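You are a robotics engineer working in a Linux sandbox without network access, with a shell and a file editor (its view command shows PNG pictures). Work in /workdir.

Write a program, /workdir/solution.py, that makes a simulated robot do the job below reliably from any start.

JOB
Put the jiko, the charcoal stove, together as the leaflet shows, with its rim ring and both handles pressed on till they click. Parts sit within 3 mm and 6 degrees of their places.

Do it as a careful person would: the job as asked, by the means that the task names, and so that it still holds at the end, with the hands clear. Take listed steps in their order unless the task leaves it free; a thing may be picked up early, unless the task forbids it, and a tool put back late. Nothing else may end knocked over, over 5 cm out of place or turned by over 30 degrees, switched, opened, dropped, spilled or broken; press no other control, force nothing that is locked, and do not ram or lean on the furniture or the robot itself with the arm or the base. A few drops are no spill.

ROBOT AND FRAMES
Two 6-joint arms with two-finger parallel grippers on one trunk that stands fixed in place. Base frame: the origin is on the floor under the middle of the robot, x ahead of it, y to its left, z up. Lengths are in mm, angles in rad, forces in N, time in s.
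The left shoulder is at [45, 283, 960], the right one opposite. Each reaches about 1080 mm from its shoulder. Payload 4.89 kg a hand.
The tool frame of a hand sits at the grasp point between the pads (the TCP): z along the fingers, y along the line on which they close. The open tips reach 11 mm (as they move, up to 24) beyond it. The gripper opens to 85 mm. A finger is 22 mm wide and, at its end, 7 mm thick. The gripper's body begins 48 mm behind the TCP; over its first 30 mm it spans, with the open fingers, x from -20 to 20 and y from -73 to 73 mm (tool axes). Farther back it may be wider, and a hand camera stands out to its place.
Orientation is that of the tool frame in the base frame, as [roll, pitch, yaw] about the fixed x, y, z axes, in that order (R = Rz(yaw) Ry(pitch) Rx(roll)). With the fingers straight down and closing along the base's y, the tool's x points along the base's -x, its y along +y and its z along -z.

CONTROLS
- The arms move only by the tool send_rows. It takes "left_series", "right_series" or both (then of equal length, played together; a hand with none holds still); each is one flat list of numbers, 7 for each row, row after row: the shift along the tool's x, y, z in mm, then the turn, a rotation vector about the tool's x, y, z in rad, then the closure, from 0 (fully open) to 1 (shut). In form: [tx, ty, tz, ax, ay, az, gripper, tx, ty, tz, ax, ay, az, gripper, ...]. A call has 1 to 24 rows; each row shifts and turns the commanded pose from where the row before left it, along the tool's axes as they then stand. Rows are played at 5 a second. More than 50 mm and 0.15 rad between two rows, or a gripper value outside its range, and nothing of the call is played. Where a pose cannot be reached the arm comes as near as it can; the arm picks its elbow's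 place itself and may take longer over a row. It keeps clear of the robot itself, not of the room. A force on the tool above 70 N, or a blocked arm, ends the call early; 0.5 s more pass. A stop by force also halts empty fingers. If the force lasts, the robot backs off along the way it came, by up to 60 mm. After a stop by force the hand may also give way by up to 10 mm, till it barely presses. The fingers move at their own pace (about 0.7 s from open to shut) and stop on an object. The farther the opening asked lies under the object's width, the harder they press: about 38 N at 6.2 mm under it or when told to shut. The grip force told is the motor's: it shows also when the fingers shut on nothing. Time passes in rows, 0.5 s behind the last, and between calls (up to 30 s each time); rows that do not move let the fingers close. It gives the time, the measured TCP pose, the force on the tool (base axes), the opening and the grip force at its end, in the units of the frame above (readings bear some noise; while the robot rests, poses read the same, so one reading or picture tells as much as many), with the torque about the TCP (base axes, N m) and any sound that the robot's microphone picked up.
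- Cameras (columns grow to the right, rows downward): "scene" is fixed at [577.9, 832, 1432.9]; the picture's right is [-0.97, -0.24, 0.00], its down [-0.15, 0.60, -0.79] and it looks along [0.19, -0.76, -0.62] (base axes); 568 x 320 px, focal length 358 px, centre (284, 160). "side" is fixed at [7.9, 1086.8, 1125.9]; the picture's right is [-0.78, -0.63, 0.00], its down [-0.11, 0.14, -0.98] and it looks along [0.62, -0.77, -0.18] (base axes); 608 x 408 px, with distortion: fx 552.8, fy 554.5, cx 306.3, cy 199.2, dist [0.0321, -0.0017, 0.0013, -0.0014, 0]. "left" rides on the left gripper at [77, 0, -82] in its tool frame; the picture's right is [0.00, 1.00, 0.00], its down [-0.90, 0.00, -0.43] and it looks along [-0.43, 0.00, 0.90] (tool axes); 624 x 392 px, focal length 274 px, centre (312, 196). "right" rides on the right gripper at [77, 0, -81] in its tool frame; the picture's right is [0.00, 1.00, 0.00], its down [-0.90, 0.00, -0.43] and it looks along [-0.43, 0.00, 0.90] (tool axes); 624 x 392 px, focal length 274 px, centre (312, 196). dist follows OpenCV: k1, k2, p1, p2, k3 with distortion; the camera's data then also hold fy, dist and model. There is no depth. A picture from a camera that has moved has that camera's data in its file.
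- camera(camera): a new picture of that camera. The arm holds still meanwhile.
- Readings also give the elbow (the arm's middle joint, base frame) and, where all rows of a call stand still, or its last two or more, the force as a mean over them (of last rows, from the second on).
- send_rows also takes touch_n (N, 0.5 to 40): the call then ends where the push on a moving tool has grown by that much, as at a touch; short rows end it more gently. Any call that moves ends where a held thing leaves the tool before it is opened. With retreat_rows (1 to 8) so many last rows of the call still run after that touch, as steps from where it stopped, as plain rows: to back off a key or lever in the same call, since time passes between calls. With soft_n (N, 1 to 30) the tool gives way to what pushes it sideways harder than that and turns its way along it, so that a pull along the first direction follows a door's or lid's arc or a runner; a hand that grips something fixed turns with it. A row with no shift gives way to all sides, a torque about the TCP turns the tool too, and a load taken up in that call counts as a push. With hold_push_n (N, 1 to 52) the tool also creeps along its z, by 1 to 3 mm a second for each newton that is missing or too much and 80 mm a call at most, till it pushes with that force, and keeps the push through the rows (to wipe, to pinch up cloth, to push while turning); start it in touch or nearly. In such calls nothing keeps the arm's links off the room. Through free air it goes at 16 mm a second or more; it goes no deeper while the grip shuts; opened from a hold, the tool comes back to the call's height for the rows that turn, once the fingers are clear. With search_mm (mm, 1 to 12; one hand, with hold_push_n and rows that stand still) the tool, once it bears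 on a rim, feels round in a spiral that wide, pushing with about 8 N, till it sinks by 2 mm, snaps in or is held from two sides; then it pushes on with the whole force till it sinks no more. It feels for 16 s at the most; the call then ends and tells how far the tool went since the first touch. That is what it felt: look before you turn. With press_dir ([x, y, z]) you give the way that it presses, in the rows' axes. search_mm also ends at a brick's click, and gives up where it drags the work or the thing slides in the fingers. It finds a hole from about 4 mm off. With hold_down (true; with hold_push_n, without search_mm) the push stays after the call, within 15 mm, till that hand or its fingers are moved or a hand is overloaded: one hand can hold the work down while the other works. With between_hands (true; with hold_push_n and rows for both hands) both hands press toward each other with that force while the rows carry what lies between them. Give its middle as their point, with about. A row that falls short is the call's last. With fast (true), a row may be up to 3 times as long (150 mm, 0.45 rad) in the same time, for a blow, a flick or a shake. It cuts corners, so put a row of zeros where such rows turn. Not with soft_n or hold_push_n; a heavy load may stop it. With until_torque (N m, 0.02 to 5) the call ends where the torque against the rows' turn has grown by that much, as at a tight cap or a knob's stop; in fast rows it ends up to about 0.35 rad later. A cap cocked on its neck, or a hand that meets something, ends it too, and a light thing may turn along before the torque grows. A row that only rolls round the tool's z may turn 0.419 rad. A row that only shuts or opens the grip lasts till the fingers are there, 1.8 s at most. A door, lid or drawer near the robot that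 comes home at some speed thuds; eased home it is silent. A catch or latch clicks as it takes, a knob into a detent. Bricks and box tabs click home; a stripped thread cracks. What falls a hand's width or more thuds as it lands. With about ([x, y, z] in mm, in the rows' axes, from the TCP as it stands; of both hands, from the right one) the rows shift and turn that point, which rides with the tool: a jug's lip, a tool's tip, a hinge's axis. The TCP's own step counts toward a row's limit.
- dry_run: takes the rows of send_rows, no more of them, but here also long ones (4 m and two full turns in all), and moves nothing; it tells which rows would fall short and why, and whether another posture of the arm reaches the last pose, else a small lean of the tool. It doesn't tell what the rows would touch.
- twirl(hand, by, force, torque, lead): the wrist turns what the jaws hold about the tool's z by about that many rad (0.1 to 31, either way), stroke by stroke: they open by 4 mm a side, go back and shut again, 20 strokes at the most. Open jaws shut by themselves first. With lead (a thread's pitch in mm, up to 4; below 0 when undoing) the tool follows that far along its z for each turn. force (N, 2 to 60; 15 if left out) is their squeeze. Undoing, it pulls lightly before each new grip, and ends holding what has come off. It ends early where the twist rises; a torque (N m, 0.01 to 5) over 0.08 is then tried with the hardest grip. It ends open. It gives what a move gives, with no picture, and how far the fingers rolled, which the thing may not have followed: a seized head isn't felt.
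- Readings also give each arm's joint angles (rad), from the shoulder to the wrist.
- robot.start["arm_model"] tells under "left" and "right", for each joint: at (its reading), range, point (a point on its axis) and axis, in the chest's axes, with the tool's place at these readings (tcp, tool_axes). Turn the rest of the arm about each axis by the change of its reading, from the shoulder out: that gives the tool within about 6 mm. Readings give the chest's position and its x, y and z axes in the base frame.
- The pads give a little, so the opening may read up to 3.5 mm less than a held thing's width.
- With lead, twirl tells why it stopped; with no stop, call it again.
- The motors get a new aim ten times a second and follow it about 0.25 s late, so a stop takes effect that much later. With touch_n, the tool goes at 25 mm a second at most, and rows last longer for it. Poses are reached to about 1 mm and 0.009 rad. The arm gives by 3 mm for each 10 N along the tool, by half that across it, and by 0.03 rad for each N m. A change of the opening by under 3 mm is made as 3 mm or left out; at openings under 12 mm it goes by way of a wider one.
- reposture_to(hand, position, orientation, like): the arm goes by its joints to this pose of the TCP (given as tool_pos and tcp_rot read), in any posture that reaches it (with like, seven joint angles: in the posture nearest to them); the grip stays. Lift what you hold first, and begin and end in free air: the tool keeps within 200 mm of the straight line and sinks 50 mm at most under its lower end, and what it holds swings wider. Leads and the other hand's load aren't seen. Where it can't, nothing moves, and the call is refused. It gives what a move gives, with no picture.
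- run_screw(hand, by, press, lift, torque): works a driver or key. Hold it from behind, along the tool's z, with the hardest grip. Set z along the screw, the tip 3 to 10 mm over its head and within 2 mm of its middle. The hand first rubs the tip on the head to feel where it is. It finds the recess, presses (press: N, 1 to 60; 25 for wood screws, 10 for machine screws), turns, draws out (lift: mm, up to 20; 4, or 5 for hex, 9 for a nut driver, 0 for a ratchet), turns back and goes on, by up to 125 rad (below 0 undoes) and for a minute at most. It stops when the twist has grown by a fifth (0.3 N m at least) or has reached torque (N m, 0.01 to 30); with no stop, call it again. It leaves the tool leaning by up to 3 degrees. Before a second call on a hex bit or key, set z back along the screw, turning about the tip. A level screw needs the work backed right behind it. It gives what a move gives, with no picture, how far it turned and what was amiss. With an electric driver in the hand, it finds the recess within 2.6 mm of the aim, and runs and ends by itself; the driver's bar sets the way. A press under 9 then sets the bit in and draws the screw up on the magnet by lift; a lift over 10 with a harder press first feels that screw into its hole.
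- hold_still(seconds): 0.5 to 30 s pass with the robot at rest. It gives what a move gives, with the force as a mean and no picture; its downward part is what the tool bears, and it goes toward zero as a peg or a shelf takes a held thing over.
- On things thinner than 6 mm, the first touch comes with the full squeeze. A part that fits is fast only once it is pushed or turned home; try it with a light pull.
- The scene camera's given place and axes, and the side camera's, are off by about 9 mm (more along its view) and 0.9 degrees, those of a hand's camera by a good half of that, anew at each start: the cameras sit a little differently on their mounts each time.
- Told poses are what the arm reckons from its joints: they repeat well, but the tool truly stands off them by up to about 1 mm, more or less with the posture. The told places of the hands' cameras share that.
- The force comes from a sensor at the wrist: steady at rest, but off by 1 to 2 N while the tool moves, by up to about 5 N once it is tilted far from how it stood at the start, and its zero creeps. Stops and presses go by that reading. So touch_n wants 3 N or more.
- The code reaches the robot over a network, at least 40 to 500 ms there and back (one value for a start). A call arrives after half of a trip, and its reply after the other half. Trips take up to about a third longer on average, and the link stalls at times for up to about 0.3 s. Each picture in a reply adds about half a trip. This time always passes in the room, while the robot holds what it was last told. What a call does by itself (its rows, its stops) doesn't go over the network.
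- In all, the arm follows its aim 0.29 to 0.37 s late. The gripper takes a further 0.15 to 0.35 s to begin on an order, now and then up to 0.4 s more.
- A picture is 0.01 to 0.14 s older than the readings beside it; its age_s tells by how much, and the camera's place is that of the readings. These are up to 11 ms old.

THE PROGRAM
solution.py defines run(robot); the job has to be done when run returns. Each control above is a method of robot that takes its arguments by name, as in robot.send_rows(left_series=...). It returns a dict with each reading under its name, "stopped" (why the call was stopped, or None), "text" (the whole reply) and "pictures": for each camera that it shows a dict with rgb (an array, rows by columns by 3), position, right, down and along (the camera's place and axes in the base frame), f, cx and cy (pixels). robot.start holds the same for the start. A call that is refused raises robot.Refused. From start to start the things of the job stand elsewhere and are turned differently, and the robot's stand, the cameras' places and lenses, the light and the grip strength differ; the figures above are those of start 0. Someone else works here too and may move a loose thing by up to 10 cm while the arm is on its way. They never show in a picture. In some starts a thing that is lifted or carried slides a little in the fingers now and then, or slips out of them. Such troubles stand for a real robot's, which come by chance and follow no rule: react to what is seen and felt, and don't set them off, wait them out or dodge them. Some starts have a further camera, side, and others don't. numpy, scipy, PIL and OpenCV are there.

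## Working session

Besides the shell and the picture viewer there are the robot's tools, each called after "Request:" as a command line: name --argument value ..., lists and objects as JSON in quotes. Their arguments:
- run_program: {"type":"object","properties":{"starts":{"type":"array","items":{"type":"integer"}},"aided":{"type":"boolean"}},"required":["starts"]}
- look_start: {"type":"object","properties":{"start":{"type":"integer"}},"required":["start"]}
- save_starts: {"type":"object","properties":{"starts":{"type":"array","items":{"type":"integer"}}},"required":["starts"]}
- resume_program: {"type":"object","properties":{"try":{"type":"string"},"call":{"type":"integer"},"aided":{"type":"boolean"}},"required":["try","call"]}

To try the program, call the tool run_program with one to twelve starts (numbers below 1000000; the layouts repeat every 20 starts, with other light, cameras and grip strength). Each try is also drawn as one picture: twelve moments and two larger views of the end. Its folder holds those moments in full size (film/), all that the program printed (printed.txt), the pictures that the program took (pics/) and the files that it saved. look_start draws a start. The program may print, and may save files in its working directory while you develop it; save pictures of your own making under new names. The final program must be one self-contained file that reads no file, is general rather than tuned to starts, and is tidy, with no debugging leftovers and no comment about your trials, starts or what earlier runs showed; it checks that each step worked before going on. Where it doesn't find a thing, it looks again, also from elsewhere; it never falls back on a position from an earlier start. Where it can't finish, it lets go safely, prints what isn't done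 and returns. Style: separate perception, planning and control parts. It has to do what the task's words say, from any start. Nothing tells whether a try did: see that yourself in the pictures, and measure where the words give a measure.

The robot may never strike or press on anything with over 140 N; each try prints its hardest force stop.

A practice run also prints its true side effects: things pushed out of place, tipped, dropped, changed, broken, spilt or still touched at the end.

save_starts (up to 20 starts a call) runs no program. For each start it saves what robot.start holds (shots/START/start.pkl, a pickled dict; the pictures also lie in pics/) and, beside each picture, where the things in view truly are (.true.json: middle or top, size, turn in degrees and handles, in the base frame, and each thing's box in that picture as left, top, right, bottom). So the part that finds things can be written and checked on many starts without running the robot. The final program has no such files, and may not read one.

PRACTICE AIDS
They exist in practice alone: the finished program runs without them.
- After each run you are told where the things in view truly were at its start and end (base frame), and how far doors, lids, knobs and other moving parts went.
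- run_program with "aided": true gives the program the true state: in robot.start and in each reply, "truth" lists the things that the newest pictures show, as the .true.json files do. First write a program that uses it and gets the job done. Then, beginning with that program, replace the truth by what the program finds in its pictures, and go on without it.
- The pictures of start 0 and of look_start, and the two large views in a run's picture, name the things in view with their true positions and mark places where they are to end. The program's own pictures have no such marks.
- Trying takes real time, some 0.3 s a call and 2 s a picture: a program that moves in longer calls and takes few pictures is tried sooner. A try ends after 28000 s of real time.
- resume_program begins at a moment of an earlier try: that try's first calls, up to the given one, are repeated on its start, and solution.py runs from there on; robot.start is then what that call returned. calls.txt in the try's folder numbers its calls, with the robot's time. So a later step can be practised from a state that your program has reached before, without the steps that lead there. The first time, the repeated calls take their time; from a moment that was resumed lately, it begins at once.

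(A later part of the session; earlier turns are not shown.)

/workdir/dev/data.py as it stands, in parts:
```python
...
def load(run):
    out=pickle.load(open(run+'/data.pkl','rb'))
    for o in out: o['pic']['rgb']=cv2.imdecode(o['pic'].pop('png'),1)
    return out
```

View /workdir/start0/pics/000_scene.png

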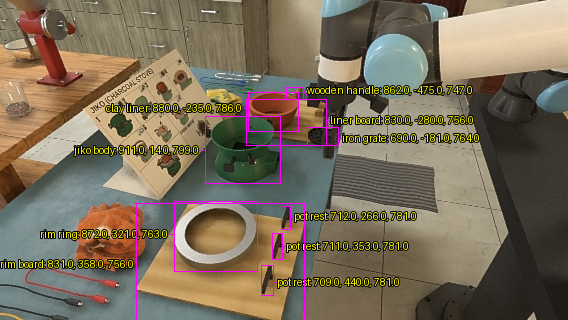

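View /workdir/start0/pics/000_side.png

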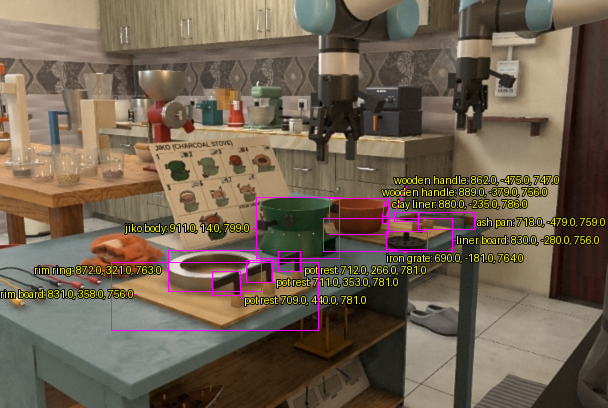

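```bash
cd /workdir; mkdir -p bak; cp -r src bak/src_a; cat > dev/lay.py <<'E'
import json,glob
def truth(n): 
    return list({(t['name'],tuple(t['centre'])):t for f in glob.glob(f'/workdir/shots/{n}/pics/*.true.json') for t in json.load(open(f))['things']}.values())
if __name__=='__main__':
  ab={'jiko body':'B','ash pan':'P','clay liner':'L','iron grate':'G','rim ring':'R','pot rest':'r','wooden handle':'h','liner board':'LB','rim board':'RB','leaflet':'lf'}
  for n in range(20):
    T=truth(n); s=f'{n}: '
    for k,a in ab.items():
        for t in T:
            if t['name']==k: s+=f"{a}({t['centre'][0]:.0f},{t['centre'][1]:.0f},{t['centre'][2]:.0f}"+(f" y{t['yaw']:.0f}" if a not in 'LGR' else '')+(f" t{t['tilt']}" if t['tilt']>3 else '')+') '
    print(s)
  print(truth(0)[0])
E
python dev/lay.py
```

```text
0: B(911,14,799 y-89) P(718,-479,759 y-65) L(880,-235,786) G(690,-181,764) R(872,321,763) r(709,440,781 y-89) r(711,353,781 y-89) r(712,266,781 y-89) h(889,-379,756 y81 t81) h(862,-475,747 y-7 t81) LB(830,-280,756 y-90) RB(831,358,756 y-89) 
1: B(776,44,799 y-97) P(850,-442,766 y-160 t5) L(817,-228,786) G(665,-211,764) R(789,420,763) r(651,431,781 y-83) r(661,344,781 y-83) r(671,258,781 y-83) h(629,-308,756 y110 t81) h(719,-381,756 y-70 t81) LB(771,-278,756 y-85) RB(780,362,756 y-83) 
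2: B(910,-50,799 y-87) P(878,-478,768 y-91) L(880,-335,786) G(686,-274,764) R(875,325,763) r(719,344,781 y-93) r(714,257,781 y-93) r(709,171,781 y-93) h(744,-529,754 y131 t82) h(826,-542,752 y92 t71) LB(830,-380,756 y-90) 
3: B(875,-73,799 y-90) P(845,-528,767 y70 t9) L(850,-349,786) G(680,-305,764) R(821,297,763) r(644,344,781 y-84) r(653,258,781 y-84) r(663,171,781 y-84) h(645,-441,756 y148 t81) h(672,-571,747 y4 t81) LB(780,-380,756 y-90) RB(772,275,756 y-84) 
4: B(862,-25,799 y-90) P(828,-430,768 y-90) L(830,-285,786) G(651,-172,762 t8) R(828,235,763) r(667,380,781 y-94) r(661,293,781 y-94) r(655,206,781 y-94) h(804,-522,747 y150 t81) h(657,-370,780 y-168) LB(780,-330,756 y-90) 
5: B(871,36,799 y-3) P(878,-380,768 y-90) L(880,-235,786) G(706,-190,764) R(872,284,763) r(710,419,781 y-92) r(706,332,781 y-92) r(703,245,781 y-92) h(792,-450,750 y-140 t77) h(745,-346,756 y14 t81) LB(830,-280,756 y-90) RB(827,330,756 y-92) 
6: B(848,36,799 y8) P(891,-375,768 y-89) L(892,-230,786) G(713,-183,764) R(859,319,763) r(698,432,781 y-92) r(695,345,781 y-92) r(693,258,781 y-92) h(714,-433,752 y-67 t74) h(867,-463,747 y109 t81) LB(842,-275,756 y-89) 
7: B(930,-110,799 y-93) P(887,-601,765 y-18 t6) L(891,-386,786) G(719,-276,763 t9) R(905,198,763) r(720,274,781 y-91) r(718,187,781 y-91) r(715,100,781 y-91) h(688,-580,752 y-74 t74) h(758,-480,756 y168 t81) 
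8: B(877,-9,799 y2) P(867,-442,768 y-97) L(886,-298,786) G(741,-251,764) R(868,386,763) r(697,370,781 y-83) r(708,284,781 y-83) r(719,198,781 y-83) h(724,-354,782 y-97) h(728,-468,753 y90 t73) LB(831,-337,756 y-97) RB(827,303,756 y-83) 
9: B(820,124,799 y-2) P(828,-330,768 y-90) L(830,-185,786) G(642,-76,762 t8) R(840,402,763) r(658,485,781 y-92) r(655,398,781 y-92) r(651,311,781 y-92) h(702,-430,747 y163 t81) h(647,-349,756 y-174 t81) LB(780,-230,756 y-90) RB(775,397,756 y-92) 
10: B(865,28,799 y-86) P(805,-474,764 y-16 t5) L(858,-242,786) G(646,-177,764) R(837,396,763) r(647,436,781 y-87) r(652,349,781 y-87) r(657,262,781 y-87) h(671,-356,770 y-90 t50) h(628,-444,751 y103 t75) LB(780,-280,756 y-90) RB(772,359,756 y-87) 
11: B(825,10,799 y-2) P(828,-430,768 y-90) L(830,-285,786) G(680,-255,764) R(845,324,763) r(676,384,781 y-89) r(677,297,781 y-89) r(678,210,781 y-89) h(649,-377,756 y137 t81) h(703,-473,754 y-155 t86) LB(780,-330,756 y-90) RB(797,302,756 y-89) 
12: B(866,-88,799 y-91) P(814,-578,764 y-31 t5) L(818,-345,786) G(632,-298,764) R(806,173,763) r(678,298,781 y-91) r(676,211,781 y-91) r(674,124,781 y-91) h(657,-519,754 y88 t102) h(726,-480,756 y74 t81) LB(766,-388,756 y-92) RB(796,212,756 y-91) 
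13: B(863,-25,799 y-99) P(719,-530,759 y93) L(830,-285,786) G(638,-144,760 t5) R(829,375,763) r(658,378,781 y-90) r(658,291,781 y-90) r(659,204,781 y-90) h(675,-360,782 y-90) h(728,-425,774 y84 t55) LB(780,-330,756 y-90) RB(778,295,756 y-90) 
14: B(827,30,799 y98) P(853,-461,765 y-179 t4) L(880,-235,786) G(730,-205,764) R(866,403,763) r(724,444,781 y-93) r(719,357,781 y-93) r(714,270,781 y-93) h(744,-475,747 y56 t81) h(706,-300,780 y90 t7) LB(830,-280,756 y-90) RB(839,353,756 y-93) 
15: B(800,-14,799 y-18) P(712,-508,765 y-170 t4) L(858,-285,786) G(638,-254,764) R(834,360,763) r(673,386,781 y-94) r(668,299,781 y-94) r(662,213,781 y-94) h(675,-360,782 y-90) h(794,-519,747 y-20 t81) LB(780,-330,756 y-90) RB(788,295,756 y-94) 
16: B(925,30,799 y-90) P(860,-367,768 y-87) L(873,-219,786) G(679,-167,764) R(866,321,763) r(698,417,781 y-85) r(705,330,781 y-85) r(713,243,781 y-85) h(896,-473,747 y32 t81) h(714,-402,756 y27 t86) LB(826,-267,756 y-87) 
17: B(879,-103,799 y-90) P(830,-545,768 y-91) L(860,-392,786) G(667,-272,761 t6) R(807,230,763) r(648,281,781 y-90) r(648,194,781 y-90) r(647,107,781 y-90) h(630,-489,755 y-7 t104) h(664,-591,752 y81 t70) LB(784,-444,756 y-91) RB(768,197,756 y-90) 
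18: B(802,-23,799 y-18) P(820,-481,767 y-161 t6) L(832,-288,786) G(681,-263,764) R(831,323,763) r(677,386,781 y-93) r(673,299,781 y-93) r(668,212,781 y-93) h(657,-510,747 y-108 t81) h(647,-416,756 y81 t81) LB(783,-335,756 y-88) RB(793,296,756 y-93) 
19: B(942,-77,799 y-88) P(877,-478,768 y-91) L(880,-335,786) G(683,-210,761 t6) R(862,282,763) r(705,326,781 y-84) r(714,239,781 y-84) r(723,153,781 y-84) h(712,-574,747 y-141 t81) h(825,-530,768 y-88 t28) LB(830,-380,756 y-90) RB(833,255,756 y-84) 
{'name': 'jiko body', 'centre': [911.0, 14.0, 799.0], 'size': [267.0, 223.0, 118.0], 'yaw': -89.0, 'tilt': 0, 'foot_top_z': [740.0, 858.0], 'box': [72, 244, 262, 392]}
```

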